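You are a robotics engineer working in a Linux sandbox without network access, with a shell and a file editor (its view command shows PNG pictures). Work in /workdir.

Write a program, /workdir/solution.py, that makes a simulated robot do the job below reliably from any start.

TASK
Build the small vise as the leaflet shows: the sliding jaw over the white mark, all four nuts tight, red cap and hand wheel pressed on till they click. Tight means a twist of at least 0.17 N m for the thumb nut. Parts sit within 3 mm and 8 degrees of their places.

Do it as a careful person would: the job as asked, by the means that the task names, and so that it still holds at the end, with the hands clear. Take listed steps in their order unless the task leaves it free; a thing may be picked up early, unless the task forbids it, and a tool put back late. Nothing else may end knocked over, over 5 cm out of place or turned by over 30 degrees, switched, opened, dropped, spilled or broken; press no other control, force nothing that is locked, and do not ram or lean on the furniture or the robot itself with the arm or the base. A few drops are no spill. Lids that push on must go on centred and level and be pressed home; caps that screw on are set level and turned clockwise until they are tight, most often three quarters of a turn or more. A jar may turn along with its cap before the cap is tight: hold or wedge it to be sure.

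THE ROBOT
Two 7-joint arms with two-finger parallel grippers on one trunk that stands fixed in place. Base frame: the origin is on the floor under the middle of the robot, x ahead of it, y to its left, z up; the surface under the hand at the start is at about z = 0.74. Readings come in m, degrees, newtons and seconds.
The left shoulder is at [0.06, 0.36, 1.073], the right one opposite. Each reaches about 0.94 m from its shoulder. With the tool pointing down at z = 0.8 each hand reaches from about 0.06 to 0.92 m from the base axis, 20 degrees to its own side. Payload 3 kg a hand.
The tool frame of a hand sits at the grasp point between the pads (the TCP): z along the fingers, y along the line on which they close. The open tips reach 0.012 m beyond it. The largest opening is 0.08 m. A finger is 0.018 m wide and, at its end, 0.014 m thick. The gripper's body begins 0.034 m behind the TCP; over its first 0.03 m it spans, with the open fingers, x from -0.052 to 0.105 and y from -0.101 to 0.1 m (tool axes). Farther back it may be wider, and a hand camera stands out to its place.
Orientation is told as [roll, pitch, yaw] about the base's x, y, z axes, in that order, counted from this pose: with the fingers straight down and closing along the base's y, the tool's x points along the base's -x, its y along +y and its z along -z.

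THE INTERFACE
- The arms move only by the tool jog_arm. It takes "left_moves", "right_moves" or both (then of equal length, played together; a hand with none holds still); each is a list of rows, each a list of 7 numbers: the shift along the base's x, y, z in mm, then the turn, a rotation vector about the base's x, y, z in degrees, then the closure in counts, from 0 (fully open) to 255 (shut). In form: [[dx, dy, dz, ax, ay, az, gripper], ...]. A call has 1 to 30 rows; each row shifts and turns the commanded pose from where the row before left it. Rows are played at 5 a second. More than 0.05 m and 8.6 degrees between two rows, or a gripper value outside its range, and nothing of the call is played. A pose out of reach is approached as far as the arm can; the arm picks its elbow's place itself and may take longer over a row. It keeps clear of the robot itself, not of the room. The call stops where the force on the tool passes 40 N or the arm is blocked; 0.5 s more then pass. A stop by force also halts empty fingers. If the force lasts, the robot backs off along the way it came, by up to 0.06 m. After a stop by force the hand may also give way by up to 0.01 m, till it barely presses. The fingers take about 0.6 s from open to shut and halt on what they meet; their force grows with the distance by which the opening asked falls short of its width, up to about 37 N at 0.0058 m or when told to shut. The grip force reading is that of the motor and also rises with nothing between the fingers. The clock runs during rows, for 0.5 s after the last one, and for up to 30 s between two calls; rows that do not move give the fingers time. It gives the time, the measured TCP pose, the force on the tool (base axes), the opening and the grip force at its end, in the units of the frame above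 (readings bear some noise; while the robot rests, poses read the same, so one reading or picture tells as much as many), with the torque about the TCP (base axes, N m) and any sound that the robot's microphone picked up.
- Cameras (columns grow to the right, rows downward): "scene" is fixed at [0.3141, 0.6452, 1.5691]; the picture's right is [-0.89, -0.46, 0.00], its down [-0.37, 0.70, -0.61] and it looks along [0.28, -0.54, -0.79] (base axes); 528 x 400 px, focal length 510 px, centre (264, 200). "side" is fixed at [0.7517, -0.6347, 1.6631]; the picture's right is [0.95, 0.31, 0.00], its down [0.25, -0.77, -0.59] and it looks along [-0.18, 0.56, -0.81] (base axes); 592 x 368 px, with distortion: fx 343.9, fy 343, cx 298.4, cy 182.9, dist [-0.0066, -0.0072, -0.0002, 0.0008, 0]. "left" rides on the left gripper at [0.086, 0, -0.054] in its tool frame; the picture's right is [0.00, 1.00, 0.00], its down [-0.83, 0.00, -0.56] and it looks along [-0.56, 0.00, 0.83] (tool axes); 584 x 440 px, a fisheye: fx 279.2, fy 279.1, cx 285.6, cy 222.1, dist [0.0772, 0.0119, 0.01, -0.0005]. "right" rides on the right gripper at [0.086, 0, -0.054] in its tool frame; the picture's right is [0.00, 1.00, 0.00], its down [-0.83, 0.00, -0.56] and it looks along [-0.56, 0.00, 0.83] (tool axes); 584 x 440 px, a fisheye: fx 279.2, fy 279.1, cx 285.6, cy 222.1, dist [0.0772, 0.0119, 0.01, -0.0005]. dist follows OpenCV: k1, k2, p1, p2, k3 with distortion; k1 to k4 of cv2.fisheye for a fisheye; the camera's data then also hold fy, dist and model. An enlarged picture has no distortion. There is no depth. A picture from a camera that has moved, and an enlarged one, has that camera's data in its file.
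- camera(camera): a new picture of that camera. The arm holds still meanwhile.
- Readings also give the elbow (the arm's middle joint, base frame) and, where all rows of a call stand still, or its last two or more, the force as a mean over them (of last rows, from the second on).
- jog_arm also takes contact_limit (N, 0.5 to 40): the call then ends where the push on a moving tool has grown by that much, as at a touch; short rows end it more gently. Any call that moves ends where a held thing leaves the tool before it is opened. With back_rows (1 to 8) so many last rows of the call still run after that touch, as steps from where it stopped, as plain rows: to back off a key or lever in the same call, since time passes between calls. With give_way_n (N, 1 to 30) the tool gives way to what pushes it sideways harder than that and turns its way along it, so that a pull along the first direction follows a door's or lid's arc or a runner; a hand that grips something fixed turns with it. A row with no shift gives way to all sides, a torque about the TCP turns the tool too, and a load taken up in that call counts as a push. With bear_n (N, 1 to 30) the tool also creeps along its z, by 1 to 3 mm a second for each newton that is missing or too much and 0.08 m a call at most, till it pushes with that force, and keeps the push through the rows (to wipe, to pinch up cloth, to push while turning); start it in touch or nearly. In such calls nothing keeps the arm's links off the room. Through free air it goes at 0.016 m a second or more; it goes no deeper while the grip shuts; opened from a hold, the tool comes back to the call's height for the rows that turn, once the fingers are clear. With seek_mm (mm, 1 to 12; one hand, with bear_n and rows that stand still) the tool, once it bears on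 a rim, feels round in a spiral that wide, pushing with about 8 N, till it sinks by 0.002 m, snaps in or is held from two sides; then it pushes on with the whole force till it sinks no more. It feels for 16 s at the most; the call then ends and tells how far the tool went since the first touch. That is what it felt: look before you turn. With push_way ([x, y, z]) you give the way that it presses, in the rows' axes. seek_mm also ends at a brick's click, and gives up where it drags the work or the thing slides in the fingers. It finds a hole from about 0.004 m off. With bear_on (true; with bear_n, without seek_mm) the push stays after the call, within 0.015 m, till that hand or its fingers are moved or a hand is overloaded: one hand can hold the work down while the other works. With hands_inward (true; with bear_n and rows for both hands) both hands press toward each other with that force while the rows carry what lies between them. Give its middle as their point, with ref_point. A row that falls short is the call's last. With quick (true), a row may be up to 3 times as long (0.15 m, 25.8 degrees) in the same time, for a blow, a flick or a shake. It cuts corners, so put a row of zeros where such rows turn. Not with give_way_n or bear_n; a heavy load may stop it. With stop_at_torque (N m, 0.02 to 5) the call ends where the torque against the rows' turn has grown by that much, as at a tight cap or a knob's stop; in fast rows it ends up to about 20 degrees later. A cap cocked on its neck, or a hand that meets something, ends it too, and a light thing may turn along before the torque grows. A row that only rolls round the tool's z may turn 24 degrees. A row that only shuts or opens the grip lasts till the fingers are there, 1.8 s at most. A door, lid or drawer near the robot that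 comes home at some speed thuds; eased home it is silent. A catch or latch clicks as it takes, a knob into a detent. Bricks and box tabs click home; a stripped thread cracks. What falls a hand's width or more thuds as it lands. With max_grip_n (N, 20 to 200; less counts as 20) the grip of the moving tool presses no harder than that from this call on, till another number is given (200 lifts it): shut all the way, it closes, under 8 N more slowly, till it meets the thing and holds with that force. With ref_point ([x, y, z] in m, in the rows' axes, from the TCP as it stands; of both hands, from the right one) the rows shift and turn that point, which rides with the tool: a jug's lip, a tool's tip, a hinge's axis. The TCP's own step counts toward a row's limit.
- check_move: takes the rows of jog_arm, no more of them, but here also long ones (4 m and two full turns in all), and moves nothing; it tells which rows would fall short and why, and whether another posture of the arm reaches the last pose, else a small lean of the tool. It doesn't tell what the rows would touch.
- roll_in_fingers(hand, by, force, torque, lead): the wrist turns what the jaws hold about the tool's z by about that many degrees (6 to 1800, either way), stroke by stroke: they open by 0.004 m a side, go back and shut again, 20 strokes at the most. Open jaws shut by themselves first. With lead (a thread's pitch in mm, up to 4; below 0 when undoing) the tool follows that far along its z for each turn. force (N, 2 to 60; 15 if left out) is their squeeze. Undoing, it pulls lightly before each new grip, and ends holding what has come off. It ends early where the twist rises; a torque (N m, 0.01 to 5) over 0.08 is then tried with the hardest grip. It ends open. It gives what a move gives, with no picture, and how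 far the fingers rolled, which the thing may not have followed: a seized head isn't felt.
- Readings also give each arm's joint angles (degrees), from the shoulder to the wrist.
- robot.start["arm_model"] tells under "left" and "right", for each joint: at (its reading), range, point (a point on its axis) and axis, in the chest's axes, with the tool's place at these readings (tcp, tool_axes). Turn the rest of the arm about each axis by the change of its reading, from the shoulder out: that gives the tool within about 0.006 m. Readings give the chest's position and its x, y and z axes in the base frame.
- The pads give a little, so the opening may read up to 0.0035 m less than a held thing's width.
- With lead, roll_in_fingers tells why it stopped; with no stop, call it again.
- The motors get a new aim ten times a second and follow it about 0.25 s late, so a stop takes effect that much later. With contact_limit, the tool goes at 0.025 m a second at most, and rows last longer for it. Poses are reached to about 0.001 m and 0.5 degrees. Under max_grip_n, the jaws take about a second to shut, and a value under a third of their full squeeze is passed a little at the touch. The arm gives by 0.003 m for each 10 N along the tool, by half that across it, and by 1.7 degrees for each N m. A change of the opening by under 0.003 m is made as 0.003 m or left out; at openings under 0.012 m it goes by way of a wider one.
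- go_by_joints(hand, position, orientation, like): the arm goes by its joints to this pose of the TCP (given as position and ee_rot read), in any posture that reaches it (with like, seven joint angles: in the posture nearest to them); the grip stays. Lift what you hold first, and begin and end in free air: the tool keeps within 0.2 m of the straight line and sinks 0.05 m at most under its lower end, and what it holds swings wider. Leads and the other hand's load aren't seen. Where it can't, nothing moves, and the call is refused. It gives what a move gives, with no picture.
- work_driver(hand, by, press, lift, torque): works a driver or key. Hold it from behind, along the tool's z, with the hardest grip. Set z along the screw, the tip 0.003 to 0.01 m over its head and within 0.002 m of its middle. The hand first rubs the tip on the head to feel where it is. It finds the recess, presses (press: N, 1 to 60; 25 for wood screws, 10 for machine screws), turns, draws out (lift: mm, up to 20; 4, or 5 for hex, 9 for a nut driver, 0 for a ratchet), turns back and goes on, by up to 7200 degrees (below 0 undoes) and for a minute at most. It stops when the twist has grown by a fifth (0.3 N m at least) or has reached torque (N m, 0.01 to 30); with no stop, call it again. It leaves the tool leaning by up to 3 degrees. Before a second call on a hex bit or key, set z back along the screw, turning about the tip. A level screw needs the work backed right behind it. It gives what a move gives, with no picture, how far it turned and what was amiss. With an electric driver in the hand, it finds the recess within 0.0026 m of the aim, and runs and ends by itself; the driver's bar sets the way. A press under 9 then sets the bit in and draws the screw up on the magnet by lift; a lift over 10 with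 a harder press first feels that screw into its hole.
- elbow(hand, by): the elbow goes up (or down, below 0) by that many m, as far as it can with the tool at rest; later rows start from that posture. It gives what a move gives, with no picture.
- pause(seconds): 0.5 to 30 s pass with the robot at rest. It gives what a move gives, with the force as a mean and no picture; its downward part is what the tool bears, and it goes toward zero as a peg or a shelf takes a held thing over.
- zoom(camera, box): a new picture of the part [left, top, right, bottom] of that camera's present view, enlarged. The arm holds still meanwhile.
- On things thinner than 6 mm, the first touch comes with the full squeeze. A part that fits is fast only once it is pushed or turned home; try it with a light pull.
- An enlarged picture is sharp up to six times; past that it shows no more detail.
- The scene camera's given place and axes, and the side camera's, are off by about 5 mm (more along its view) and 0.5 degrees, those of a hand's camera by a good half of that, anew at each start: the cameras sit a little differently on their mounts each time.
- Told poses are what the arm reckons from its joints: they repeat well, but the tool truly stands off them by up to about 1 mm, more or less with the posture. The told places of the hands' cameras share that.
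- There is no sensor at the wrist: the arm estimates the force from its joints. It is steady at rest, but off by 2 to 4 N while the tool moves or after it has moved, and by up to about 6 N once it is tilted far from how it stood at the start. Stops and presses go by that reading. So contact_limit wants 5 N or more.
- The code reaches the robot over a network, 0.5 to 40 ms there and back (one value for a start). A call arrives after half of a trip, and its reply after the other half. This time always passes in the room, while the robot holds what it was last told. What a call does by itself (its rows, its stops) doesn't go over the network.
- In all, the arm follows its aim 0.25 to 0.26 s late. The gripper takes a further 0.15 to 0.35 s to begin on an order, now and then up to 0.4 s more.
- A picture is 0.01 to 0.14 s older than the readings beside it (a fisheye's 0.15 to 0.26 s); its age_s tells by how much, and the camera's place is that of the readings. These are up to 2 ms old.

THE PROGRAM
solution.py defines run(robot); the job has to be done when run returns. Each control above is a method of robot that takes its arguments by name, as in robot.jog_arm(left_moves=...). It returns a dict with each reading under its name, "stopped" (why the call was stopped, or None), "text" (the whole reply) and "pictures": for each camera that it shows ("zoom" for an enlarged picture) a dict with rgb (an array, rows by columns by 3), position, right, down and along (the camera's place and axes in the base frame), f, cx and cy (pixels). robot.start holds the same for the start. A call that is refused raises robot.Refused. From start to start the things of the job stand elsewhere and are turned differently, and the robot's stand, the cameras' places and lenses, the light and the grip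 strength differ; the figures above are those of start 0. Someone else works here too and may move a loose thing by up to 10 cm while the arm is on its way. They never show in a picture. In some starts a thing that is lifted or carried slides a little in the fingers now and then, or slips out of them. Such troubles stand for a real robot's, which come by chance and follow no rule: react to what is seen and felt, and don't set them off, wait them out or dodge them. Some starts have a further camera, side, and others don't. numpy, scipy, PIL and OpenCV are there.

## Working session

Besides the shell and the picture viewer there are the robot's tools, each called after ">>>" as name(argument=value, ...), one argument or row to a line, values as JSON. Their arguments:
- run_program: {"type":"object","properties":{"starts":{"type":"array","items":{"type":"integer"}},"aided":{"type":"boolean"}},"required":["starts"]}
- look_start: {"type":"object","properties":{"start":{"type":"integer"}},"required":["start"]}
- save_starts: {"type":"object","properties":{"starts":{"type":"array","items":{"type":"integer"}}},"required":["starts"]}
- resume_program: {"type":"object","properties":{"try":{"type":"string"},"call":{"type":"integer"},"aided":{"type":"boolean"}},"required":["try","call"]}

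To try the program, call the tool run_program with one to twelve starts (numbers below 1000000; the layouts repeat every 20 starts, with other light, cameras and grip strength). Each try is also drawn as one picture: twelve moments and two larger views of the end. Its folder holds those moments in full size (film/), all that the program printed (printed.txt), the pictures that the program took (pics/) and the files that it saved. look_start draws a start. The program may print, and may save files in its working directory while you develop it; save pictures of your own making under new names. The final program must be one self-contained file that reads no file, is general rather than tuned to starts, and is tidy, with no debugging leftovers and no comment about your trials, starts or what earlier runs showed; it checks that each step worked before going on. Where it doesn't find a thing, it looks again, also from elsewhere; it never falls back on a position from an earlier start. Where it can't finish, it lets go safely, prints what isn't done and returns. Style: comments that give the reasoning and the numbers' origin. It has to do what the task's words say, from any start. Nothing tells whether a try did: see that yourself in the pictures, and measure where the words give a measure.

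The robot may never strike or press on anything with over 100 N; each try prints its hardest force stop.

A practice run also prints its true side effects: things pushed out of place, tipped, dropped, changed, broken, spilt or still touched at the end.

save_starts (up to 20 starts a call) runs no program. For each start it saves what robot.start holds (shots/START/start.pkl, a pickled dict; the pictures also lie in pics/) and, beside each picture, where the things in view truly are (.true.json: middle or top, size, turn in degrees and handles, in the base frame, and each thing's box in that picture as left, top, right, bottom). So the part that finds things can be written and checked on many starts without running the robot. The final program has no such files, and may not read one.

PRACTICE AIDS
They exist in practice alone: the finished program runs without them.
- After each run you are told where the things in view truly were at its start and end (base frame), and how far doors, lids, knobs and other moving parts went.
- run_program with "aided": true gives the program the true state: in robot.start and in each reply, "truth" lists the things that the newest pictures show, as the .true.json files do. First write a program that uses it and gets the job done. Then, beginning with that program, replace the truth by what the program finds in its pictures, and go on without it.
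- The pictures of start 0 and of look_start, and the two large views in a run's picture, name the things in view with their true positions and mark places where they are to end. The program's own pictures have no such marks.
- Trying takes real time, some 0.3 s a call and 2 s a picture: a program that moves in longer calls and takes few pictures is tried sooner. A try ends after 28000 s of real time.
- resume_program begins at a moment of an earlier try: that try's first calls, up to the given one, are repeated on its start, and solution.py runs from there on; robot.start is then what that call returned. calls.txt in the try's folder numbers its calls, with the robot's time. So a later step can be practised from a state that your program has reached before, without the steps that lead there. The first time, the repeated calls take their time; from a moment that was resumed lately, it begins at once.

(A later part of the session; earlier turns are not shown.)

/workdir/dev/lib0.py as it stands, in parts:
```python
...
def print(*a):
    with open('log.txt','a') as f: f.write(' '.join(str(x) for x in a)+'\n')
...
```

View /tmp/m.png

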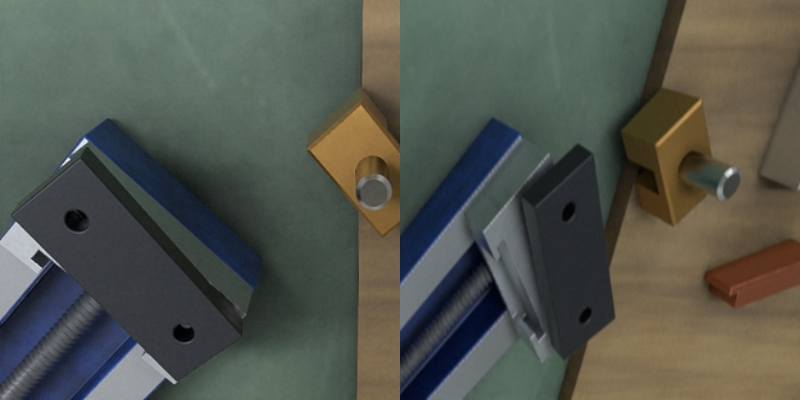

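>>> resume_program(
  try="032_start77",
  call=291,
)

```text
start 77: the program ran to its end; ended at 924 s after 0 calls; force stops 0; side effects: none; picture: runs/036_start77/film.png
truly, at the start (base frame, m): blue vise bed middle [0.493, 0.01, 0.779], turned -45.0 degrees; vise spindle middle [0.543, 0.265, 0.77], turned 179.0 degrees; bronze saddle middle [0.403, 0.155, 0.789], turned -49.0 degrees; fixed jaw middle [0.32, 0.34, 0.771], turned 44.0 degrees; sliding jaw middle [0.373, 0.259, 0.771], turned -90.0 degrees; spindle keep middle [0.32, 0.18, 0.763], turned 119.0 degrees; copper jaw face middle [0.451, 0.332, 0.768], turned -170.0 degrees; copper jaw face middle [0.455, 0.25, 0.768], turned 16.0 degrees; thumb nut middle [0.365, -0.265, 0.763], turned -152.0 degrees; thumb nut middle [0.307, -0.238, 0.75], turned -152.0 degrees; thumb nut middle [0.449, -0.252, 0.763], turned 177.0 degrees; thumb nut middle [0.554, -0.222, 0.763], turned 50.0 degrees; retaining cap middle [0.339, -0.428, 0.751], turned 21.0 degrees; hand wheel middle [0.515, -0.333, 0.774], turned -83.0 degrees; fittings board middle [0.439, -0.284, 0.748], turned -96.0 degrees; jaw board middle [0.443, 0.266, 0.754], turned -90.0 degrees
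truly, at the end (base frame, m): blue vise bed middle [0.492, 0.009, 0.779], turned -44.0 degrees; vise spindle middle [0.51, -0.008, 0.775], turned -134.0 degrees; bronze saddle middle [0.403, 0.155, 0.789], turned -49.0 degrees; fixed jaw middle [0.436, 0.064, 0.797], turned -45.0 degrees; sliding jaw middle [0.373, 0.259, 0.771], turned -90.0 degrees; spindle keep middle [0.551, -0.049, 0.789], turned 136.0 degrees; copper jaw face middle [0.45, 0.332, 0.768], turned -170.0 degrees; copper jaw face middle [0.455, 0.25, 0.768], turned 16.0 degrees; thumb nut middle [0.533, -0.067, 0.803], turned -145.0 degrees; thumb nut middle [0.307, -0.238, 0.75], turned -152.0 degrees; thumb nut middle [0.414, 0.049, 0.819], turned -159.0 degrees; thumb nut middle [0.45, 0.087, 0.819], turned 76.0 degrees; retaining cap middle [0.339, -0.428, 0.751], turned 21.0 degrees; hand wheel middle [0.515, -0.333, 0.774], turned -60.0 degrees; yellow polishing cloth middle [0.48, 0.487, 0.759], its own corners [[0.615, 0.47, 0.741], [0.491, 0.446, 0.741], [0.37, 0.561, 0.741], [0.453, 0.431, 0.742]], 21% lying open; blue work t-shirt middle [0.473, -0.553, 0.793], its own corners (two of the hem, then the upper outer ends) [[0.391, -0.536, 0.742], [0.415, -0.534, 0.741], [0.396, -0.59, 0.763], [0.388, -0.565, 0.741]], the middle of its top edge [0.501, -0.562, 0.841], 10% lying open
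time: 924.2
left_position: [0.4601, 0.45, 1.0593]
left_ee_rot: [0.0, 0.1, 20.1]
left_wrist_force: [-0.1, -1.1, 1.1]
left_wrist_torque: [0.05, 0.02, 0.01]
left_finger_gap: 0.08
left_grasp_force: 0.0
left_joint angles: [-5.2, -23.3, -7.1, 144.5, -3.3, 58.7, 10.0]
left_elbow: [0.0089, 0.3659, 1.396]
right_position: [0.4199, -0.5204, 1.1006]
right_ee_rot: [-0.1, -0.1, 0.3]
right_wrist_force: [-0.1, -0.4, -0.4]
right_wrist_torque: [-0.16, -0.15, -0.12]
right_finger_gap: 0.0797
right_grasp_force: 0.0
right_joint angles: [-21.4, -28.6, -2.3, 142.8, -1.2, 65.6, -23.2]
right_elbow: [-0.015, -0.3338, 1.3901]
left joints allow a turn about the tool's z of: [260.0, -160.0]
chest position: [-0.0002, -0.0002, 1.0729]
chest axes: [[1.0, 0.0, 0.0], [0.0, 1.0, 0.0001], [0.0, -0.0001, 1.0]]
None
```

```bash
cd /workdir; awk 'NR>=286 && NR<=342{printf "%s:%s(%.1f)%s  ", $1,$2,$2-p,substr($4,1,1)} {p=$2}' runs/032_start77/calls.txt
```

```text
286:915.2(2.6)j  287:915.9(0.7)j  288:916.6(0.7)j  289:917.4(0.8)j  290:918.1(0.7)j  291:924.2(6.1)j  292:925.2(1.0)p  293:925.2(0.0)z  294:925.2(0.0)z  295:925.2(0.0)z  296:925.3(0.1)z  297:925.3(0.0)z  298:925.3(0.0)z  299:927.8(2.5)j  300:928.8(1.0)p  301:928.8(0.0)z  302:928.9(0.1)z  303:928.9(0.0)z  304:928.9(0.0)z  305:928.9(0.0)z  306:928.9(0.0)z  307:931.8(2.9)j  308:932.8(1.0)p  309:932.8(0.0)z  310:932.8(0.0)z  311:932.9(0.1)z  312:932.9(0.0)z  313:932.9(0.0)z  314:932.9(0.0)z  315:936.2(3.3)j  316:936.9(0.7)j  317:938.0(1.1)j  318:939.0(1.0)p  319:939.0(0.0)z  320:939.0(0.0)z  321:939.1(0.1)z  322:939.1(0.0)z  323:939.1(0.0)z  324:939.1(0.0)z  325:942.4(3.3)j  326:943.4(1.0)p  327:943.4(0.0)z  328:943.4(0.0)z  329:943.4(0.0)z  330:943.5(0.1)z  331:943.5(0.0)z  332:943.5(0.0)z  333:945.8(2.3)j  334:946.8(1.0)p  335:946.8(0.0)z  336:946.9(0.1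)z  337:946.9(0.0)z  338:946.9(0.0)z  339:946.9(0.0)z  340:946.9(0.0)z  341:950.2(3.3)j  342:972.2(22.0)j  
```

>>> resume_program(
  try="032_start77",
  call=358,
)

```text
start 77: the program ran to its end; ended at 1004 s after 0 calls; force stops 1, the hardest at 70 N; side effects: sv nut1 is still touched; picture: runs/037_start77/film.png
truly, at the start (base frame, m): blue vise bed middle [0.493, 0.01, 0.779], turned -45.0 degrees; vise spindle middle [0.543, 0.265, 0.77], turned 179.0 degrees; bronze saddle middle [0.403, 0.155, 0.789], turned -49.0 degrees; fixed jaw middle [0.32, 0.34, 0.771], turned 44.0 degrees; sliding jaw middle [0.373, 0.259, 0.771], turned -90.0 degrees; spindle keep middle [0.32, 0.18, 0.763], turned 119.0 degrees; copper jaw face middle [0.451, 0.332, 0.768], turned -170.0 degrees; copper jaw face middle [0.455, 0.25, 0.768], turned 16.0 degrees; thumb nut middle [0.365, -0.265, 0.763], turned -152.0 degrees; thumb nut middle [0.307, -0.238, 0.75], turned -152.0 degrees; thumb nut middle [0.449, -0.252, 0.763], turned 177.0 degrees; thumb nut middle [0.554, -0.222, 0.763], turned 50.0 degrees; retaining cap middle [0.339, -0.428, 0.751], turned 21.0 degrees; hand wheel middle [0.515, -0.333, 0.774], turned -83.0 degrees; fittings board middle [0.439, -0.284, 0.748], turned -96.0 degrees; jaw board middle [0.443, 0.266, 0.754], turned -90.0 degrees
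truly, at the end (base frame, m): blue vise bed middle [0.492, 0.009, 0.779], turned -44.0 degrees; vise spindle middle [0.51, -0.008, 0.775], turned -134.0 degrees; bronze saddle middle [0.403, 0.155, 0.789], turned -49.0 degrees; fixed jaw middle [0.436, 0.064, 0.797], turned -45.0 degrees; sliding jaw middle [0.373, 0.259, 0.771], turned -90.0 degrees; spindle keep middle [0.551, -0.049, 0.789], turned 136.0 degrees; copper jaw face middle [0.45, 0.332, 0.768], turned -170.0 degrees; copper jaw face middle [0.455, 0.25, 0.768], turned 16.0 degrees; thumb nut middle [0.533, -0.067, 0.803], turned -145.0 degrees; thumb nut middle [0.349, -0.039, 0.751], turned -53.0 degrees; thumb nut middle [0.414, 0.049, 0.819], turned -159.0 degrees; thumb nut middle [0.45, 0.087, 0.819], turned 76.0 degrees; retaining cap middle [0.339, -0.428, 0.751], turned 21.0 degrees; hand wheel middle [0.515, -0.333, 0.774], turned -60.0 degrees; fittings board middle [0.439, -0.284, 0.748], turned -96.0 degrees; jaw board middle [0.443, 0.266, 0.754], turned -90.0 degrees
time: 1004.2
left_position: [0.4212, 0.5205, 1.0993]
left_ee_rot: [0.3, 0.1, 0.0]
left_wrist_force: [0.0, 0.3, -0.1]
left_wrist_torque: [-0.16, -0.06, 0.05]
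left_finger_gap: 0.08
left_grasp_force: 0.0
left_joint angles: [-14.6, -28.4, -8.3, 142.6, -4.7, 65.7, -19.9]
left_elbow: [-0.0191, 0.3519, 1.39]
right_position: [0.3501, -0.0411, 0.7561]
right_ee_rot: [-0.2, 12.7, 89.9]
right_wrist_force: [-0.7, 1.8, 3.1]
right_wrist_torque: [-0.48, -0.17, 0.11]
right_finger_gap: 0.0239
right_grasp_force: 34.1
right_joint angles: [6.7, 32.1, 37.2, 137.6, -52.1, 37.0, -1.1]
right_elbow: [0.276, -0.2838, 1.3061]
right joints allow a turn about the tool's z of: [200.0, -220.0]
chest position: [-0.0002, -0.0001, 1.0729]
chest axes: [[1.0, 0.0, 0.0], [0.0, 1.0, 0.0], [0.0, 0.0, 1.0]]
stops so far: 1, the hardest at 70 N
None
```

>>> resume_program(
  try="032_start77",
  call=354,
)

```text
start 77: the program ran to its end; ended at 994 s after 0 calls; force stops 1, the hardest at 70 N; side effects: sv nut1 is still touched; picture: runs/038_start77/film.png
truly, at the start (base frame, m): blue vise bed middle [0.493, 0.01, 0.779], turned -45.0 degrees; vise spindle middle [0.543, 0.265, 0.77], turned 179.0 degrees; bronze saddle middle [0.403, 0.155, 0.789], turned -49.0 degrees; fixed jaw middle [0.32, 0.34, 0.771], turned 44.0 degrees; sliding jaw middle [0.373, 0.259, 0.771], turned -90.0 degrees; spindle keep middle [0.32, 0.18, 0.763], turned 119.0 degrees; copper jaw face middle [0.451, 0.332, 0.768], turned -170.0 degrees; copper jaw face middle [0.455, 0.25, 0.768], turned 16.0 degrees; thumb nut middle [0.365, -0.265, 0.763], turned -152.0 degrees; thumb nut middle [0.307, -0.238, 0.75], turned -152.0 degrees; thumb nut middle [0.449, -0.252, 0.763], turned 177.0 degrees; thumb nut middle [0.554, -0.222, 0.763], turned 50.0 degrees; retaining cap middle [0.339, -0.428, 0.751], turned 21.0 degrees; hand wheel middle [0.515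, -0.333, 0.774], turned -83.0 degrees; fittings board middle [0.439, -0.284, 0.748], turned -96.0 degrees; jaw board middle [0.443, 0.266, 0.754], turned -90.0 degrees
truly, at the end (base frame, m): blue vise bed middle [0.492, 0.009, 0.779], turned -44.0 degrees; vise spindle middle [0.51, -0.008, 0.775], turned -134.0 degrees; bronze saddle middle [0.403, 0.155, 0.789], turned -49.0 degrees; fixed jaw middle [0.436, 0.064, 0.797], turned -45.0 degrees; sliding jaw middle [0.373, 0.259, 0.771], turned -90.0 degrees; spindle keep middle [0.551, -0.049, 0.789], turned 136.0 degrees; copper jaw face middle [0.45, 0.332, 0.768], turned -170.0 degrees; copper jaw face middle [0.455, 0.25, 0.768], turned 16.0 degrees; thumb nut middle [0.533, -0.067, 0.803], turned -145.0 degrees; thumb nut middle [0.306, -0.239, 0.75], turned -152.0 degrees; thumb nut middle [0.414, 0.049, 0.819], turned -159.0 degrees; thumb nut middle [0.45, 0.087, 0.819], turned 76.0 degrees; retaining cap middle [0.339, -0.428, 0.751], turned 21.0 degrees; hand wheel middle [0.515, -0.333, 0.774], turned -60.0 degrees; fittings board middle [0.439, -0.284, 0.748], turned -96.0 degrees; yellow polishing cloth middle [0.48, 0.487, 0.759], its own corners [[0.615, 0.47, 0.741], [0.491, 0.446, 0.741], [0.37, 0.561, 0.741], [0.453, 0.431, 0.742]], 21% lying open
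time: 994.0
left_position: [0.4213, 0.5205, 1.0993]
left_ee_rot: [0.3, 0.1, 0.0]
left_wrist_force: [0.0, 0.2, 0.6]
left_mean force: [-0.04, 0.24, 0.6]
left_wrist_torque: [0.0, 0.01, 0.06]
left_finger_gap: 0.08
left_grasp_force: 0.0
left_joint angles: [-14.6, -28.4, -8.3, 142.6, -4.7, 65.7, -19.9]
left_elbow: [-0.0189, 0.3519, 1.3901]
right_position: [0.3067, -0.2393, 0.7551]
right_ee_rot: [-0.3, 22.8, -3.0]
right_wrist_force: [1.3, 0.3, 1.0]
right_mean force: [1.2, 0.32, 1.14]
right_wrist_torque: [-0.12, 0.13, 0.03]
right_finger_gap: 0.0239
right_grasp_force: 33.9
right_joint angles: [-17.0, 18.5, 33.0, 161.7, -6.7, 24.6, 26.0]
right_elbow: [0.2319, -0.366, 1.3512]
right joints allow a turn about the tool's z of: [110.0, -280.0]
chest position: [-0.0002, -0.0001, 1.0729]
chest axes: [[1.0, 0.0, 0.0], [0.0, 1.0, 0.0], [0.0, 0.0, 1.0]]
stops so far: 1, the hardest at 70 N
None
```

>>> resume_program(
  try="032_start77",
  call=352,
)

```text
start 77: the program ran to its end; ended at 992 s after 0 calls; force stops 1, the hardest at 70 N; side effects: none; picture: runs/039_start77/film.png
truly, at the start (base frame, m): blue vise bed middle [0.493, 0.01, 0.779], turned -45.0 degrees; vise spindle middle [0.543, 0.265, 0.77], turned 179.0 degrees; bronze saddle middle [0.403, 0.155, 0.789], turned -49.0 degrees; fixed jaw middle [0.32, 0.34, 0.771], turned 44.0 degrees; sliding jaw middle [0.373, 0.259, 0.771], turned -90.0 degrees; spindle keep middle [0.32, 0.18, 0.763], turned 119.0 degrees; copper jaw face middle [0.451, 0.332, 0.768], turned -170.0 degrees; copper jaw face middle [0.455, 0.25, 0.768], turned 16.0 degrees; thumb nut middle [0.365, -0.265, 0.763], turned -152.0 degrees; thumb nut middle [0.307, -0.238, 0.75], turned -152.0 degrees; thumb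 nut middle [0.449, -0.252, 0.763], turned 177.0 degrees; thumb nut middle [0.554, -0.222, 0.763], turned 50.0 degrees; retaining cap middle [0.339, -0.428, 0.751], turned 21.0 degrees; hand wheel middle [0.515, -0.333, 0.774], turned -83.0 degrees; fittings board middle [0.439, -0.284, 0.748], turned -96.0 degrees; jaw board middle [0.443, 0.266, 0.754], turned -90.0 degrees
truly, at the end (base frame, m): blue vise bed middle [0.492, 0.009, 0.779], turned -44.0 degrees; vise spindle middle [0.51, -0.008, 0.775], turned -134.0 degrees; bronze saddle middle [0.403, 0.155, 0.789], turned -49.0 degrees; fixed jaw middle [0.436, 0.064, 0.797], turned -45.0 degrees; sliding jaw middle [0.373, 0.259, 0.771], turned -90.0 degrees; spindle keep middle [0.551, -0.049, 0.789], turned 136.0 degrees; copper jaw face middle [0.45, 0.332, 0.768], turned -170.0 degrees; copper jaw face middle [0.455, 0.25, 0.768], turned 16.0 degrees; thumb nut middle [0.533, -0.067, 0.803], turned -145.0 degrees; thumb nut middle [0.307, -0.238, 0.75], turned -152.0 degrees; thumb nut middle [0.414, 0.049, 0.819], turned -159.0 degrees; thumb nut middle [0.45, 0.087, 0.819], turned 76.0 degrees; retaining cap middle [0.339, -0.428, 0.751], turned 21.0 degrees; hand wheel middle [0.515, -0.333, 0.774], turned -60.0 degrees; fittings board middle [0.439, -0.284, 0.748], turned -96.0 degrees; yellow polishing cloth middle [0.48, 0.487, 0.759], its own corners [[0.615, 0.47, 0.741], [0.491, 0.446, 0.741], [0.37, 0.561, 0.741], [0.453, 0.431, 0.742]], 21% lying open
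time: 991.9
left_position: [0.4214, 0.5206, 1.0993]
left_ee_rot: [0.3, 0.1, 0.0]
left_wrist_force: [0.0, 0.2, 0.4]
left_wrist_torque: [0.04, 0.02, 0.08]
left_finger_gap: 0.08
left_grasp_force: 0.0
left_joint angles: [-14.6, -28.5, -8.3, 142.6, -4.7, 65.7, -19.9]
left_elbow: [-0.0191, 0.3519, 1.39]
right_position: [0.3067, -0.2394, 0.7551]
right_ee_rot: [-0.2, 22.8, -2.9]
right_wrist_force: [1.2, 0.5, 0.9]
right_wrist_torque: [-0.14, 0.1, 0.0]
right_finger_gap: 0.0363
right_grasp_force: 0.0
right_joint angles: [-17.1, 18.5, 33.0, 161.7, -6.6, 24.6, 25.9]
right_elbow: [0.232, -0.3658, 1.3511]
right joints allow a turn about the tool's z of: [110.0, -280.0]
chest position: [-0.0001, -0.0001, 1.0729]
chest axes: [[1.0, 0.0, -0.0001], [0.0, 1.0, 0.0], [0.0001, 0.0, 1.0]]
stops so far: 1, the hardest at 70 N
stopped in row 12 (right hand): the force on the tool passed its limit at 70 N (the readings are from after the stop); the commanded pose is now the measured one
stopped in row 12 (right hand): the force on the tool passed its limit at 70 N (the readings are from after the stop); the commanded pose is now the measured one
```

```bash
cd /workdir
cat > solution.py <<'EOF'
import numpy as np
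from scipy.spatial.transform import Rotation
def run(robot):
    s = robot.start
    R = Rotation.from_euler("xyz", s["right_ee_rot"], degrees=True).as_matrix() @ np.diag([-1., 1, -1])
    print(s["right_position"], s["right_ee_rot"], s["right_finger_gap"])
    d = 70 * np.linspace(1, 0, 29) ** 2
    g = 255 * (1 - 36 / 80)
    r = robot.jog_arm(right_moves=[[*(R[:, 2] * k).tolist(), 0, 0, 0, g] for k in -np.diff(d)], contact_limit=10)
    print(r["time"], r["right_position"], r["right_wrist_force"], r["stopped"])
    r = robot.pause(seconds=0.5)
    print(r["right_position"], r["right_wrist_force"], r["stopped"])
    print("aim", np.array(s["right_position"]) + 0.07 * R[:, 2])
EOF
```

```text
(no output)
```

>>> resume_program(
  try="032_start77",
  call=351,
)

```text
start 77: the program ran to its end; ended at 996 s after 2 calls; force stops 0; side effects: none; picture: runs/040_start77/film.png
truly, at the start (base frame, m): blue vise bed middle [0.493, 0.01, 0.779], turned -45.0 degrees; vise spindle middle [0.543, 0.265, 0.77], turned 179.0 degrees; bronze saddle middle [0.403, 0.155, 0.789], turned -49.0 degrees; fixed jaw middle [0.32, 0.34, 0.771], turned 44.0 degrees; sliding jaw middle [0.373, 0.259, 0.771], turned -90.0 degrees; spindle keep middle [0.32, 0.18, 0.763], turned 119.0 degrees; copper jaw face middle [0.451, 0.332, 0.768], turned -170.0 degrees; copper jaw face middle [0.455, 0.25, 0.768], turned 16.0 degrees; thumb nut middle [0.365, -0.265, 0.763], turned -152.0 degrees; thumb nut middle [0.307, -0.238, 0.75], turned -152.0 degrees; thumb nut middle [0.449, -0.252, 0.763], turned 177.0 degrees; thumb nut middle [0.554, -0.222, 0.763], turned 50.0 degrees; retaining cap middle [0.339, -0.428, 0.751], turned 21.0 degrees; hand wheel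 middle [0.515, -0.333, 0.774], turned -83.0 degrees; fittings board middle [0.439, -0.284, 0.748], turned -96.0 degrees; jaw board middle [0.443, 0.266, 0.754], turned -90.0 degrees
truly, at the end (base frame, m): blue vise bed middle [0.492, 0.009, 0.779], turned -44.0 degrees; vise spindle middle [0.51, -0.008, 0.775], turned -134.0 degrees; bronze saddle middle [0.403, 0.155, 0.789], turned -49.0 degrees; fixed jaw middle [0.436, 0.064, 0.797], turned -45.0 degrees; sliding jaw middle [0.373, 0.259, 0.771], turned -90.0 degrees; spindle keep middle [0.551, -0.049, 0.789], turned 136.0 degrees; copper jaw face middle [0.45, 0.332, 0.768], turned -170.0 degrees; copper jaw face middle [0.455, 0.25, 0.768], turned 16.0 degrees; thumb nut middle [0.533, -0.067, 0.803], turned -145.0 degrees; thumb nut middle [0.307, -0.238, 0.75], turned -152.0 degrees; thumb nut middle [0.414, 0.049, 0.819], turned -159.0 degrees; thumb nut middle [0.45, 0.087, 0.819], turned 76.0 degrees; retaining cap middle [0.339, -0.428, 0.751], turned 21.0 degrees; hand wheel middle [0.515, -0.333, 0.774], turned -60.0 degrees; fittings board middle [0.439, -0.284, 0.748], turned -96.0 degrees; yellow polishing cloth middle [0.48, 0.487, 0.759], its own corners [[0.615, 0.47, 0.741], [0.491, 0.446, 0.741], [0.37, 0.561, 0.741], [0.453, 0.431, 0.742]], 21% lying open
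[0.3339, -0.2406, 0.8191] [-0.3, 22.8, -2.9] 0.0363
994.5 [0.3069, -0.2396, 0.7549] [2.4, 0.7, 0.0] None
[0.3069, -0.2396, 0.7549] [2.5, 0.5, 0.0] None
aim [ 0.30679048 -0.23959368  0.75457046]
```

```bash
cd /workdir; cp final_032.py solution.py; cp -r src src_032; cat /tmp/ed.py; cat dev/reg.py; sed -n 1,60p dev/lib.py; grep -l "meet the other arm" runs/*/log.txt 2>/dev/null; grep -h -B3 -A1 "meet the other arm" runs/02[4-6]*/log.txt | cut -c1-260 | head -60
```

```text
def sub(f,a,b):
    p='/workdir/src/'+f+'.py'; s=open(p).read(); assert s.count(a)==1,(f,a,s.count(a)); open(p,'w').write(s.replace(a,b))
import sys,os,pickle,glob
os.environ['OMP_NUM_THREADS']='1'
exec(open(sys.argv[1]).read())
exec(open('/workdir/dev/debug.py').read())
class FakeRobot:
    def __init__(s,d):
        s.start=dict(d['start']); s.start['pictures']=pickle.load(open('/workdir/shots/0/start.pkl','rb'))['pictures']; s.n=0
for f in ['runs/026_start28/survey58.pkl']+sorted(glob.glob('runs/026_start15/survey*.pkl'),key=lambda f:int(f.split('survey')[1][:-4]))[:1]:
    d=pickle.load(open(f,'rb')); job=Job(FakeRobot(d)); sc=job.scene
    sc.update([_unpack(v) for v in d['views']],STEPS)
    print(f,[(t.kind.name,np.round(t.middle,2).tolist()) for t in sc.solids() if t.kind], sc.leaflet and sc.leaflet[0].middle, sc.heights.sum())
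    m=job.planner.drag(STEPS); print('drag',m and (m.cost,m.put[:3,3]))
    if m: sc.move_vise(m.put@inv(m.hold))
    for st in STEPS:
        xs=[x for x in sc.loose if x.kind is st.kind]
        m=job.planner.plan(xs,st) or job.planner.grab(xs[0])
        x=m.thing if m else xs[0]
        if m:
            vp=job.planner.viewpoint(m.arm,x,0,[])
            r=job.route(m.arm,m.pick,m.put,m)
            print(st.kind.name,m.final,round(float(m.cost),3),m.pick[:3,3],m.put[:3,3],vp[:3,3],np.sum(r).round(2))
        else: print(st.kind.name,None)
        sc.loose.remove(x); x.pose=st.target(sc)[0]; sc.built.append(x)
import os,sys,glob,pickle
os.environ['OMP_NUM_THREADS']='1'
exec(open('/workdir/dev/core.py').read().replace('#DEBUG',''))
exec(open('/workdir/dev/debug.py').read())
def log(*a): print(*a)
KINDS=_KINDS()
def shots(pattern,kind=None):
    for f in sorted(glob.glob('/workdir/runs/'+pattern)):
        d=pickle.load(open(f,'rb'))
        if kind is None or d.get('kind')==kind:
            sc=Scene(); _restore(sc,d); yield f[14:-4],d,sc,_unpack(d['view'])
class FakeRobot:
    def __init__(s,d):
        s.start=dict(d['start']); s.start['pictures']=pickle.load(open('/workdir/shots/0/start.pkl','rb'))['pictures']; s.n=0
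def job_of(d):
    job=Job(FakeRobot(d)); _restore(job.scene,d); return job
runs/020_start4/log.txt
runs/024_start12/log.txt
runs/024_start13/log.txt
runs/024_start4/log.txt
runs/025_start8/log.txt
runs/026_start17/log.txt
runs/026_start24/log.txt
     pic 21
   settled True [ 405.87 -363.85  745.31] r[ 37.27 -36.49 -83.26]
 move left nut final cost 12.5 w 24 hold [ 0.  0. 19.] pick [ 391.91 -364.15  758.18] 47 put [ 427.21 -112.07  821.89] 0
   # 240 jog_arm left hand out of reach, approached as far as the arm can: row 8 (row 8: the arm would meet the other arm; short by 0.009 m and 7.0 degrees) [63.8, 55.3, 17.1, 72.8, -64.8, 60.5, -68.7] [-31.0, -28.6, 6.2, 142.9, 3.3, 65.7, -26.7]
TROUBLE nut the arm was stopped on its way call 240
STEP 5 nut call 240 real 1031 sim 689
   # 241 jog_arm left hand out of reach, approached as far as the arm can: row 3 (row 3: the arm would meet the other arm; short by 0.025 m and 5.0 degrees) [63.7, 55.2, 17.1, 72.8, -64.8, 60.4, -68.7] [-31.0, -28.6, 6.2, 142.9, 3.3, 65.7, -26.7]
   # 242 jog_arm left hand out of reach, approached as far as the arm can: row 3 (row 3: the arm would meet the other arm; short by 0.025 m and 5.0 degrees) [63.7, 55.2, 17.1, 72.8, -64.8, 60.4, -68.7] [-31.0, -28.6, 6.2, 142.9, 3.3, 65.7, -26.7]
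   # 244 jog_arm left hand out of reach, approached as far as the arm can: row 1 (row 1: the arm would meet the other arm; short by 0.029 m and 7.0 degrees) [63.7, 55.2, 17.1, 72.8, -64.8, 60.4, -68.7] [-31.0, -28.6, 6.2, 142.9, 3.3, 65.7, -26.7]
   # 252 jog_arm left hand out of reach, approached as far as the arm can: row 1 (row 1: the arm would meet the other arm; short by 0.016 m and 7.0 degrees) [63.7, 54.9, 16.9, 73.4, -64.9, 60.3, -67.7] [-31.0, -28.6, 6.2, 142.9, 3.3, 65.7, -26.7]
SURVEY bed[510 -80 780]/0/0.68 jaw board[517 216 749]/0/0.94 fittings board[ 534 -329  749]/0/0.87 cap[ 419 -426  748]/1/0.85 nut[ 399 -364  751]/45/0.65 nut[522 113 834]/51/0.64 sliding jaw[676 234 756]/0/0.78 saddle[570 148 791]/0/0.69 face[418 234 769]/1/0.
--
     pic 25
   settled True [ 405.39 -364.43  745.45] r[ 37.46 -36.08 -82.4 ]
 move left nut final cost 12.5 w 24 hold [ 0.  0. 19.] pick [ 391.44 -364.95  758.34] 47 put [ 427.09 -110.15  821.07] 0
   # 366 jog_arm left hand out of reach, approached as far as the arm can: row 3 (row 3: the arm would meet the other arm; short by 0.005 m and 1.0 degrees) [24.6, 42.7, 53.5, 108.5, -85.3, 68.2, -26.2] [-65.2, -35.8, 36.0, 142.0, 21.7, 69.5, -42.5]
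TROUBLE nut the arm was stopped on its way call 366
--
     pic 27
   settled True [ 405.75 -364.22  745.32] r[ 37.25 -36.53 -83.35]
 move left nut final cost 12.2 w 24 hold [ 0.  0. 19.] pick [ 391.78 -364.49  758.2 ] 47 put [ 426.73 -110.59  820.86] 0
   # 430 jog_arm left hand out of reach, approached as far as the arm can: row 6 (row 6: the arm would meet the other arm; short by 0.009 m and 7.0 degrees) [45.3, 58.0, 38.5, 75.4, -65.4, 62.7, -75.4] [-74.9, -40.2, 43.4, 141.2, 27.9, 72.6, -48.4]
TROUBLE nut the arm was stopped on its way call 430
--
     pic 29
   settled True [ 405.69 -364.24  745.3 ] r[ 37.21 -36.6  -83.51]
 move left nut final cost 12.5 w 24 hold [ 0.  0. 19.] pick [ 391.72 -364.47  758.18] 47 put [ 427.01 -110.89  821.13] 0
   # 494 jog_arm left hand out of reach, approached as far as the arm can: row 6 (row 6: the arm would meet the other arm; short by 0.011 m and 8.0 degrees) [40.9, 61.0, 45.8, 75.4, -71.3, 65.8, -74.4] [-83.5, -46.2, 49.3, 140.3, 34.2, 76.6, -53.4]
TROUBLE nut the arm was stopped on its way call 494
--
     pic 31
   settled True [ 404.86 -364.51  745.38] r[ 37.42 -36.16 -82.57]
 move left nut final cost 12.4 w 24 hold [ 0.  0. 19.] pick [ 390.9  -364.98  758.26] 47 put [ 426.67 -110.27  820.45] 0
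   # 558 jog_arm left hand out of reach, approached as far as the arm can: row 26 (row 26: the arm would meet the other arm; short by 0.011 m and 2.0 degrees) [-34.6, -29.8, 95.3, 145.2, 6.6, 19.1, -54.1] [-96.3, -59.2, 55.7, 138.8, 44.9, 86.2, -63.4]
TROUBLE nut the arm was stopped on its way call 558
--
     pic 33
   settled True [ 405.68 -364.18  745.29] r[ 37.27 -36.48 -83.26]
 move left nut final cost 12.2 w 24 hold [ 0.  0. 19.] pick [ 391.72 -364.48  758.16] 47 put [ 426.73 -110.91  820.56] 0
   # 621 jog_arm left hand out of reach, approached as far as the arm can: row 5 (row 5: the arm would meet the other arm; short by 0.01 m and 7.0 degrees) [35.2, 65.2, 53.6, 74.3, -70.5, 68.4, -78.0] [-102.2, -66.7, 57.1, 138.0, 50.5, 92.1, -68.0]
TROUBLE nut the arm was stopped on its way call 621
--
     pic 35
   settled True [ 405.53 -364.25  745.29] r[ 37.2  -36.61 -83.54]
 move left nut final cost 12.2 w 24 hold [ 0.  0. 19.] pick [ 391.56 -364.47  758.16] 47 put [ 427.15 -111.26  820.66] 0
   # 686 jog_arm left hand out of reach, approached as far as the arm can: row 5 (row 5: the arm would meet the other arm; short by 0.011 m and 8.0 degrees) [35.8, 63.2, 50.9, 75.5, -67.7, 66.2, -79.5] [-101.9, -66.3, 57.1, 138.1, 50.2, 91.8, -67.4]
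TROUBLE nut the arm was stopped on its way call 686
--
   # 322 jog_arm left hand out of reach, approached as far as the arm can: row 1 (row 1: joint 7 at its end (1 is at the shoulder); short by 0.037 m and 7.0 degrees) [-24.2, 78.5, 76.5, 104.4, -82.6, 74.2, -209.9] [-32.8, -28.6, 7.9, 142.6, 4.3, 66.0, -27.5]
   # 330 jog_arm left hand out of reach, approached as far as the arm can: row 1 (row 1: joint 7 at its end (1 is at the shoulder); short by 0.036 m and 5.0 degrees) [-24.2, 78.5, 76.5, 104.4, -82.6, 74.2, -209.9] [-32.8, -28.6, 7.9, 142.6, 4.3, 66.0, -27.5]
   # 338 jog_arm left hand out of reach, approached as far as the arm can: row 1 (row 1: joint 7 at its end (1 is at the shoulder); short by 0.039 m and 5.0 degrees) [-24.2, 78.5, 76.5, 104.4, -82.6, 74.2, -209.9] [-32.8, -28.6, 7.9, 142.6, 4.3, 66.0, -27.5]
   # 356 jog_arm right hand out of reach, approached as far as the arm can: row 1 (row 1: the arm would meet the other arm; short by 0.027 m and 0.0 degrees) [-24.3, 79.0, 76.9, 104.4, -83.0, 74.7, -209.9] [-21.1, -12.8, 53.3, 132.1, 12.4, 56.4, 44.7]
SURVEY bed[646 -20 780]/0/0.66 fittings board[ 577 -297  749]/0/0.88 jaw board[558 245 749]/0/0.39 cap[ 541 -215  764]/1/0.79 nut[ 494 -195  751]/48/0.60 wheel[ 653 -343  775]/90/0.54 nut[558 -20 804]/0/0.38 sliding jaw[741 -72 845]/35/0.46
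--
   # 395 jog_arm left hand out of reach, approached as far as the arm can: row 1 (row 1: joint 7 at its end (1 is at the shoulder); short by 0.039 m and 5.0 degrees) [-24.3, 79.1, 77.0, 104.4, -83.1, 74.8, -209.9] [-30.5, -28.7, 5.8, 142.9, 3.1, 65.7, -26.6]
SURVEY bed[646 -20 780]/0/0.66 fittings board[ 577 -297  749]/0/0.87 jaw board[557 244 748]/0/0.42 cap[ 541 -215  764]/1/0.78 nut[558 -21 804]/0/0.58 nut[ 494 -195  751]/47/0.52 wheel[ 653 -344  776]/90/0.60
   # 422 jog_arm left hand out of reach, approached as far as the arm can: row 1 (row 1: joint 7 at its end (1 is at the shoulder); short by 0.03 m and 0.0 degrees) [-24.3, 79.1, 76.9, 104.4, -83.0, 74.8, -209.9] [-34.9, -28.9, 9.8, 142.9, 5.1, 65.5, -28.7]
   # 423 jog_arm right hand out of reach, approached as far as the arm can: row 21 (row 21: the arm would meet the other arm; short by 0.014 m and 1.0 degrees) [-24.6, 79.2, 76.8, 104.5, -83.1, 74.3, -210.2] [-12.6, 11.2, 39.5, 130.9, -10.4, 40.7, 10.0]
TROUBLE nut the arm was stopped on its way call 423
--
```

```bash
cd /workdir; ls dev; cat build.py; grep -n "^def \|^class " dev/debug.py
```

```text
__pycache__
c1.py
c10.py
c11.py
c12.py
c13.py
c2.py
c28.py
c3.py
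c4.py
c5.py
c6.py
c7.py
c8.py
c9.py
core.py
data.py
debug.py
e1.py
e2.py
e3.py
e4.py
e5.py
e6.py
e7.py
elib.py
head.py
j1.py
lib.py
lib0.py
m1.py
m2.py
m20.py
m21.py
m22.py
m3.py
m4.py
m5.py
m6.py
m7.py
measure.py
n1.py
n2.py
nutstat.py
probe.py
r57.py
r57b.py
reg.py
src_020
t1.py
v57.py
v57b.py
v57c.py
v57d.py
v57e.py
import glob,sys
# usage: build.py final | build.py [RESUME=path] [extra dev files]
parts=[open(f).read().strip('\n') for f in sorted(glob.glob('/workdir/src/*.py'))]
open('/workdir/dev/core.py','w').write('\n\n\n'.join(parts)+'\n')
if sys.argv[1:]==['final']:
    text=''.join(l for l in ('\n\n\n'.join(parts)+'\n').splitlines(True) if '#DEBUG' not in l)
else:
    parts.append(open('/workdir/dev/debug.py').read())
    parts+=[f'RESUME={f[7:]!r}' if f.startswith('RESUME=') else open(f).read() for f in sys.argv[1:]]
    text='\n\n\n'.join(parts)+'\n'
open('/workdir/solution.py','w').write(text)
4:def log(*a):
6:def ps(T): return f"{T[:3,3]} r{turn_of(T[:3,:3])}"
7:def draw(view,items,name):
13:class Spy:
29:def st(a,tag,goal=None):
31:def _pack(v): return dict(jpg=cv2.imencode('.jpg',v.rgb,[cv2.IMWRITE_JPEG_QUALITY,98,cv2.IMWRITE_JPEG_SAMPLING_FACTOR,cv2.IMWRITE_JPEG_SAMPLING_FACTOR_444])[1],f=v.f,cx=v.centre[0]+.5,cy=v.centre[1]+.5,pose=v.pose,tool=v.tool,gap=v.gap,grey=v.grey)
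32:def _unpack(d): return View(dict(d,rgb=cv2.imdecode(d['jpg'],1)),d['pose'],d['tool'],d['gap'],d['grey'])
34:def debug_shot(view,items,tag,**more):
36:def debug_move(m):
38:def debug_inspect(job,arm,view,thing,pose,share):
42:def _dump(job):
45:def debug_survey(job,views):
48:def debug_state(job):
50:def _restore(sc,d):
55:def debug_begin(job):
```

```bash
cd /workdir; for r in 026_start17 026_start24 025_start8; do echo == $r; grep -h -B4 -A4 "meet the other arm" runs/$r/log.txt | cut -c1-250 | head -30; done; sed -n 13,30p dev/debug.py | cut -c1-260;  sed -n 42,70p dev/debug.py | cut -c1-260
```

```text
== 026_start17
   inspect nut moved [ 0.58  0.07 -0.48] axis 0.6 up 45.7 share 0.6
     pic 24
   settled True [ 312.59 -237.65  745.24] r[ 36.3  -37.77 -86.52]
 move left nut final cost 10.7 w 24 hold [ 0.  0. 19.] pick [ 298.67 -237.1   758.16] 47 put [569.94 -29.44 821.54] 0
   # 343 jog_arm left hand out of reach, approached as far as the arm can: row 6 (row 6: the arm would meet the other arm; short by 0.011 m and 8.0 degrees) [50.4, 37.8, 24.3, 108.8, -59.2, 42.7, -65.6] [-27.3, -28.4, 2.9, 142.7, 1.5, 65.7, -25.5]
TROUBLE nut the arm was stopped on its way call 343
STEP 6 nut call 343 real 1294 sim 952
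   # 344 jog_arm left hand out of reach, approached as far as the arm can: row 1 (row 1: the arm would meet the other arm; short by 0.008 m and 0.0 degrees) [50.5, 37.9, 24.3, 108.7, -59.1, 42.8, -65.7] [-27.3, -28.4, 2.9, 142.7, 1.5, 65.7, -25.5]
   # 345 jog_arm left hand out of reach, approached as far as the arm can: row 1 (row 1: the arm would meet the other arm; short by 0.032 m and 0.0 degrees) [50.4, 37.9, 24.3, 108.7, -59.1, 42.8, -65.7] [-27.3, -28.4, 2.9, 142.7, 1.5, 65.7, -25.5]
   # 346 jog_arm left hand out of reach, approached as far as the arm can: row 1 (row 1: the arm would meet the other arm; short by 0.031 m and 0.0 degrees) [50.4, 37.9, 24.3, 108.7, -59.1, 42.8, -65.7] [-27.3, -28.4, 2.9, 142.7, 1.5, 65.7, -25.5]
SURVEY bed[491  10 780]/0/0.74 fittings board[ 438 -284  748]/0/0.88 jaw board[441 265 748]/0/0.85 nut[ 306 -238  750]/46/0.62 saddle[401 154 791]/0/0.77 sliding jaw[371 257 772]/1/0.76 face[448 331 768]/0/0.73 face[453 249 770]/2/0.72 cap[ 337 -428 
   inspect nut moved [ 0.68  0.4  -0.31] axis 0.8 up 45.6 share 0.68
     pic 25
   inspect nut moved [ 0.73  0.08 -0.65] axis 1.0 up 45.5 share 0.7
== 026_start24
   inspect nut moved [-0.82  2.38  3.6 ] axis 1.5 up 90.2 share 0.67
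     pic 26
   settled True [ 341.81 -320.16  751.82] r[ 73.28 -62.8  -62.72]
 move left nut REGRASP cost 17.2 w 24 hold [ 0.    5.79 16.89] pick [ 325.1  -322.74  757.59] 50 put [346.1  -62.25 757.79] 30
   # 375 jog_arm left hand out of reach, approached as far as the arm can: row 2 (row 2: the arm would meet the other arm; short by 0.022 m and 4.0 degrees) [-53.5, -33.3, 124.8, 124.5, -24.9, 34.3, -40.8] [-8.3, -29.3, -14.0, 142.4, -7.5, 66.4, -17.
TROUBLE nut the arm was stopped on its way call 375
STEP 6 nut call 375 real 1428 sim 1070
SURVEY bed[469 -17 779]/0/0.77 fittings board[ 473 -291  748]/0/0.90 jaw board[469 268 748]/0/0.89 cap[ 577 -257  765]/1/0.84 sliding jaw[388 264 771]/0/0.76 face[489 242 769]/2/0.72 saddle[480 298 789]/0/0.70 nut[ 335 -322  753]/90/0.54 face[508 371
   inspect nut moved [ 0.05  0.11 -0.77] axis 0.4 up 90.0 share 0.58
== 025_start8
   inspect fixed jaw moved [ 1.49 -0.92  0.08] axis 0.3 up 32.2 share 0.83
     pic 6
   settled False [337.91 217.46 749.63] r[ -7.11 -31.65 -25.01]
 move right fixed jaw final cost 5.6 w 34 hold [ 1.  0. 24.] pick [327.14 222.59 770.48] 32 put [ 424.5  -124.88  805.86] 0
   # 223 jog_arm right hand out of reach, approached as far as the arm can: row 17 (row 17: the arm would meet the other arm; short by 0.003 m and 6.0 degrees) [-15.0, -28.5, -8.1, 142.6, -4.2, 65.7, -20.3] [55.0, 41.4, 23.4, 98.5, -53.3, 61.6, 37.2]
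TROUBLE fixed jaw the arm was stopped on its way call 223
STEP 1 fixed jaw call 223 real 488 sim 266
   # 224 jog_arm right hand out of reach, approached as far as the arm can: row 1 (row 1: the arm would meet the other arm; short by 0.021 m and 0.0 degrees) [-15.0, -28.5, -8.1, 142.6, -4.2, 65.7, -20.3] [54.9, 41.4, 23.4, 98.6, -53.3, 61.6, 37.2]
   # 225 jog_arm right hand out of reach, approached as far as the arm can: row 1 (row 1: the arm would meet the other arm; short by 0.021 m and 0.0 degrees) [-15.0, -28.5, -8.1, 142.6, -4.2, 65.7, -20.3] [54.9, 41.4, 23.4, 98.6, -53.3, 61.6, 37.2]
SURVEY bed[ 506 -120  780]/0/0.70 fittings board[ 501 -437  748]/0/0.89 jaw board[476 111 748]/0/0.85 nut[ 440 -480  765]/0/0.75 nut[ 356 -491  748]/0/0.70 nut[ 368 -389  751]/44/0.67 cap[ 541 -405  764]/0/0.83 keep[635  64 747]/0/0.83 sliding jaw[40
   inspect fixed jaw moved [ 0.04  0.11 -0.03] axis 0.2 up 31.9 share 0.82
     pic 7
   inspect fixed jaw moved [0.33 0.42 0.07] axis 0.3 up 31.8 share 0.79
class Spy:
    def __init__(s,r):
        s.r=r; s.start=dict(r.start)
        if 'left' not in (s.start.get('pictures') or {}) or 'arm_model' not in s.start:
            o=_pk.load(open('/workdir/shots/0/start.pkl','rb')); s.start['pictures']=o['pictures']; s.start.setdefault('arm_model',o['arm_model'])
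        s.t0=_tm.time(); s.Refused=r.Refused; s.n=0; s.truth=r.start.get('truth'); s.time=0
    def __getattr__(s,k):
        f=getattr(s.r,k)
        def call(**a):
            s.n+=1; rep=f(**a); s.time=rep.get('time',s.time)
            if rep.get('truth'): s.truth=rep['truth']
            odd=[l for l in rep.get('text','').split('\n') if not l.startswith(('time','left_','right_','chest','stops so far','left joints allow','right joints allow','every row')) and 'wrist_force' not in l[:40]]
            if odd and k!='zoom': log('   #',s.n,k,' | '.join(odd)[:400],rep.get('left_joint angles') if 'short' in str(odd) else '',rep.get('right_joint angles') if 'short' in str(odd) else '')
            return rep
        return call
_N=[0]
def st(a,tag,goal=None):
    log(tag,'n',a.robot.n,'pos',a.pose[:3,3],*(('off',a.pose[:3,3]-goal[:3,3],turn_of(a.pose[:3,:3]@goal[:3,:3].T)) if goal is not None else ()),'F',a.force,'T',a.torque,'gap',round(a.gap,1))
def _dump(job):
    sc=job.scene
    return dict(top=sc.chart.top,heights=sc.heights,cams=[(a.camera,a.grey) for a in job.arms],start={k:v for k,v in job.arms[0].robot.start.items() if k not in('pictures','truth')},**{k:[(x.kind.name if x.kind else k,x.pose) for x in getattr(sc,k)] for k in('
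def debug_survey(job,views):
    log('SURVEY',' '.join(f"{x.kind.name}{np.round(x.middle).astype(int)}/{angle(x.pose[:3,2],Z):.0f}/{getattr(x,'share',(0,))[0]:.2f}" for x in job.scene.bed+job.scene.boards+job.scene.loose))
    _pk.dump(dict(_dump(job),views=[_pack(v) for v in views]),open(f'survey{job.arms[0].robot.n}.pkl','wb'))
def debug_state(job):
    if job.scene.chart: _pk.dump(_dump(job),open(f'state{job.arms[0].robot.n}.pkl','wb'))
def _restore(sc,d):
    K=_KINDS(); sc.chart=Chart.__new__(Chart); sc.chart.top=d['top']; sc.heights=d['heights']
    for k in('bed','built','loose','boards','cradles','leaflet'):
        setattr(sc,k,[Thing(K[n].shape,p,K[n]) if n in K else Thing(cradle_shape() if k=='cradles' else leaflet_shape(),p) for n,p in d.get(k,[])])
RESUME=None
def debug_begin(job):
    _JOB[0]=job
    if RESUME:
        d=_pk.load(open(RESUME,'rb')); _restore(job.scene,d); job.fresh=True
        for a,(c,g) in zip(job.arms,d['cams']): a.camera,a.grey=c,g
```

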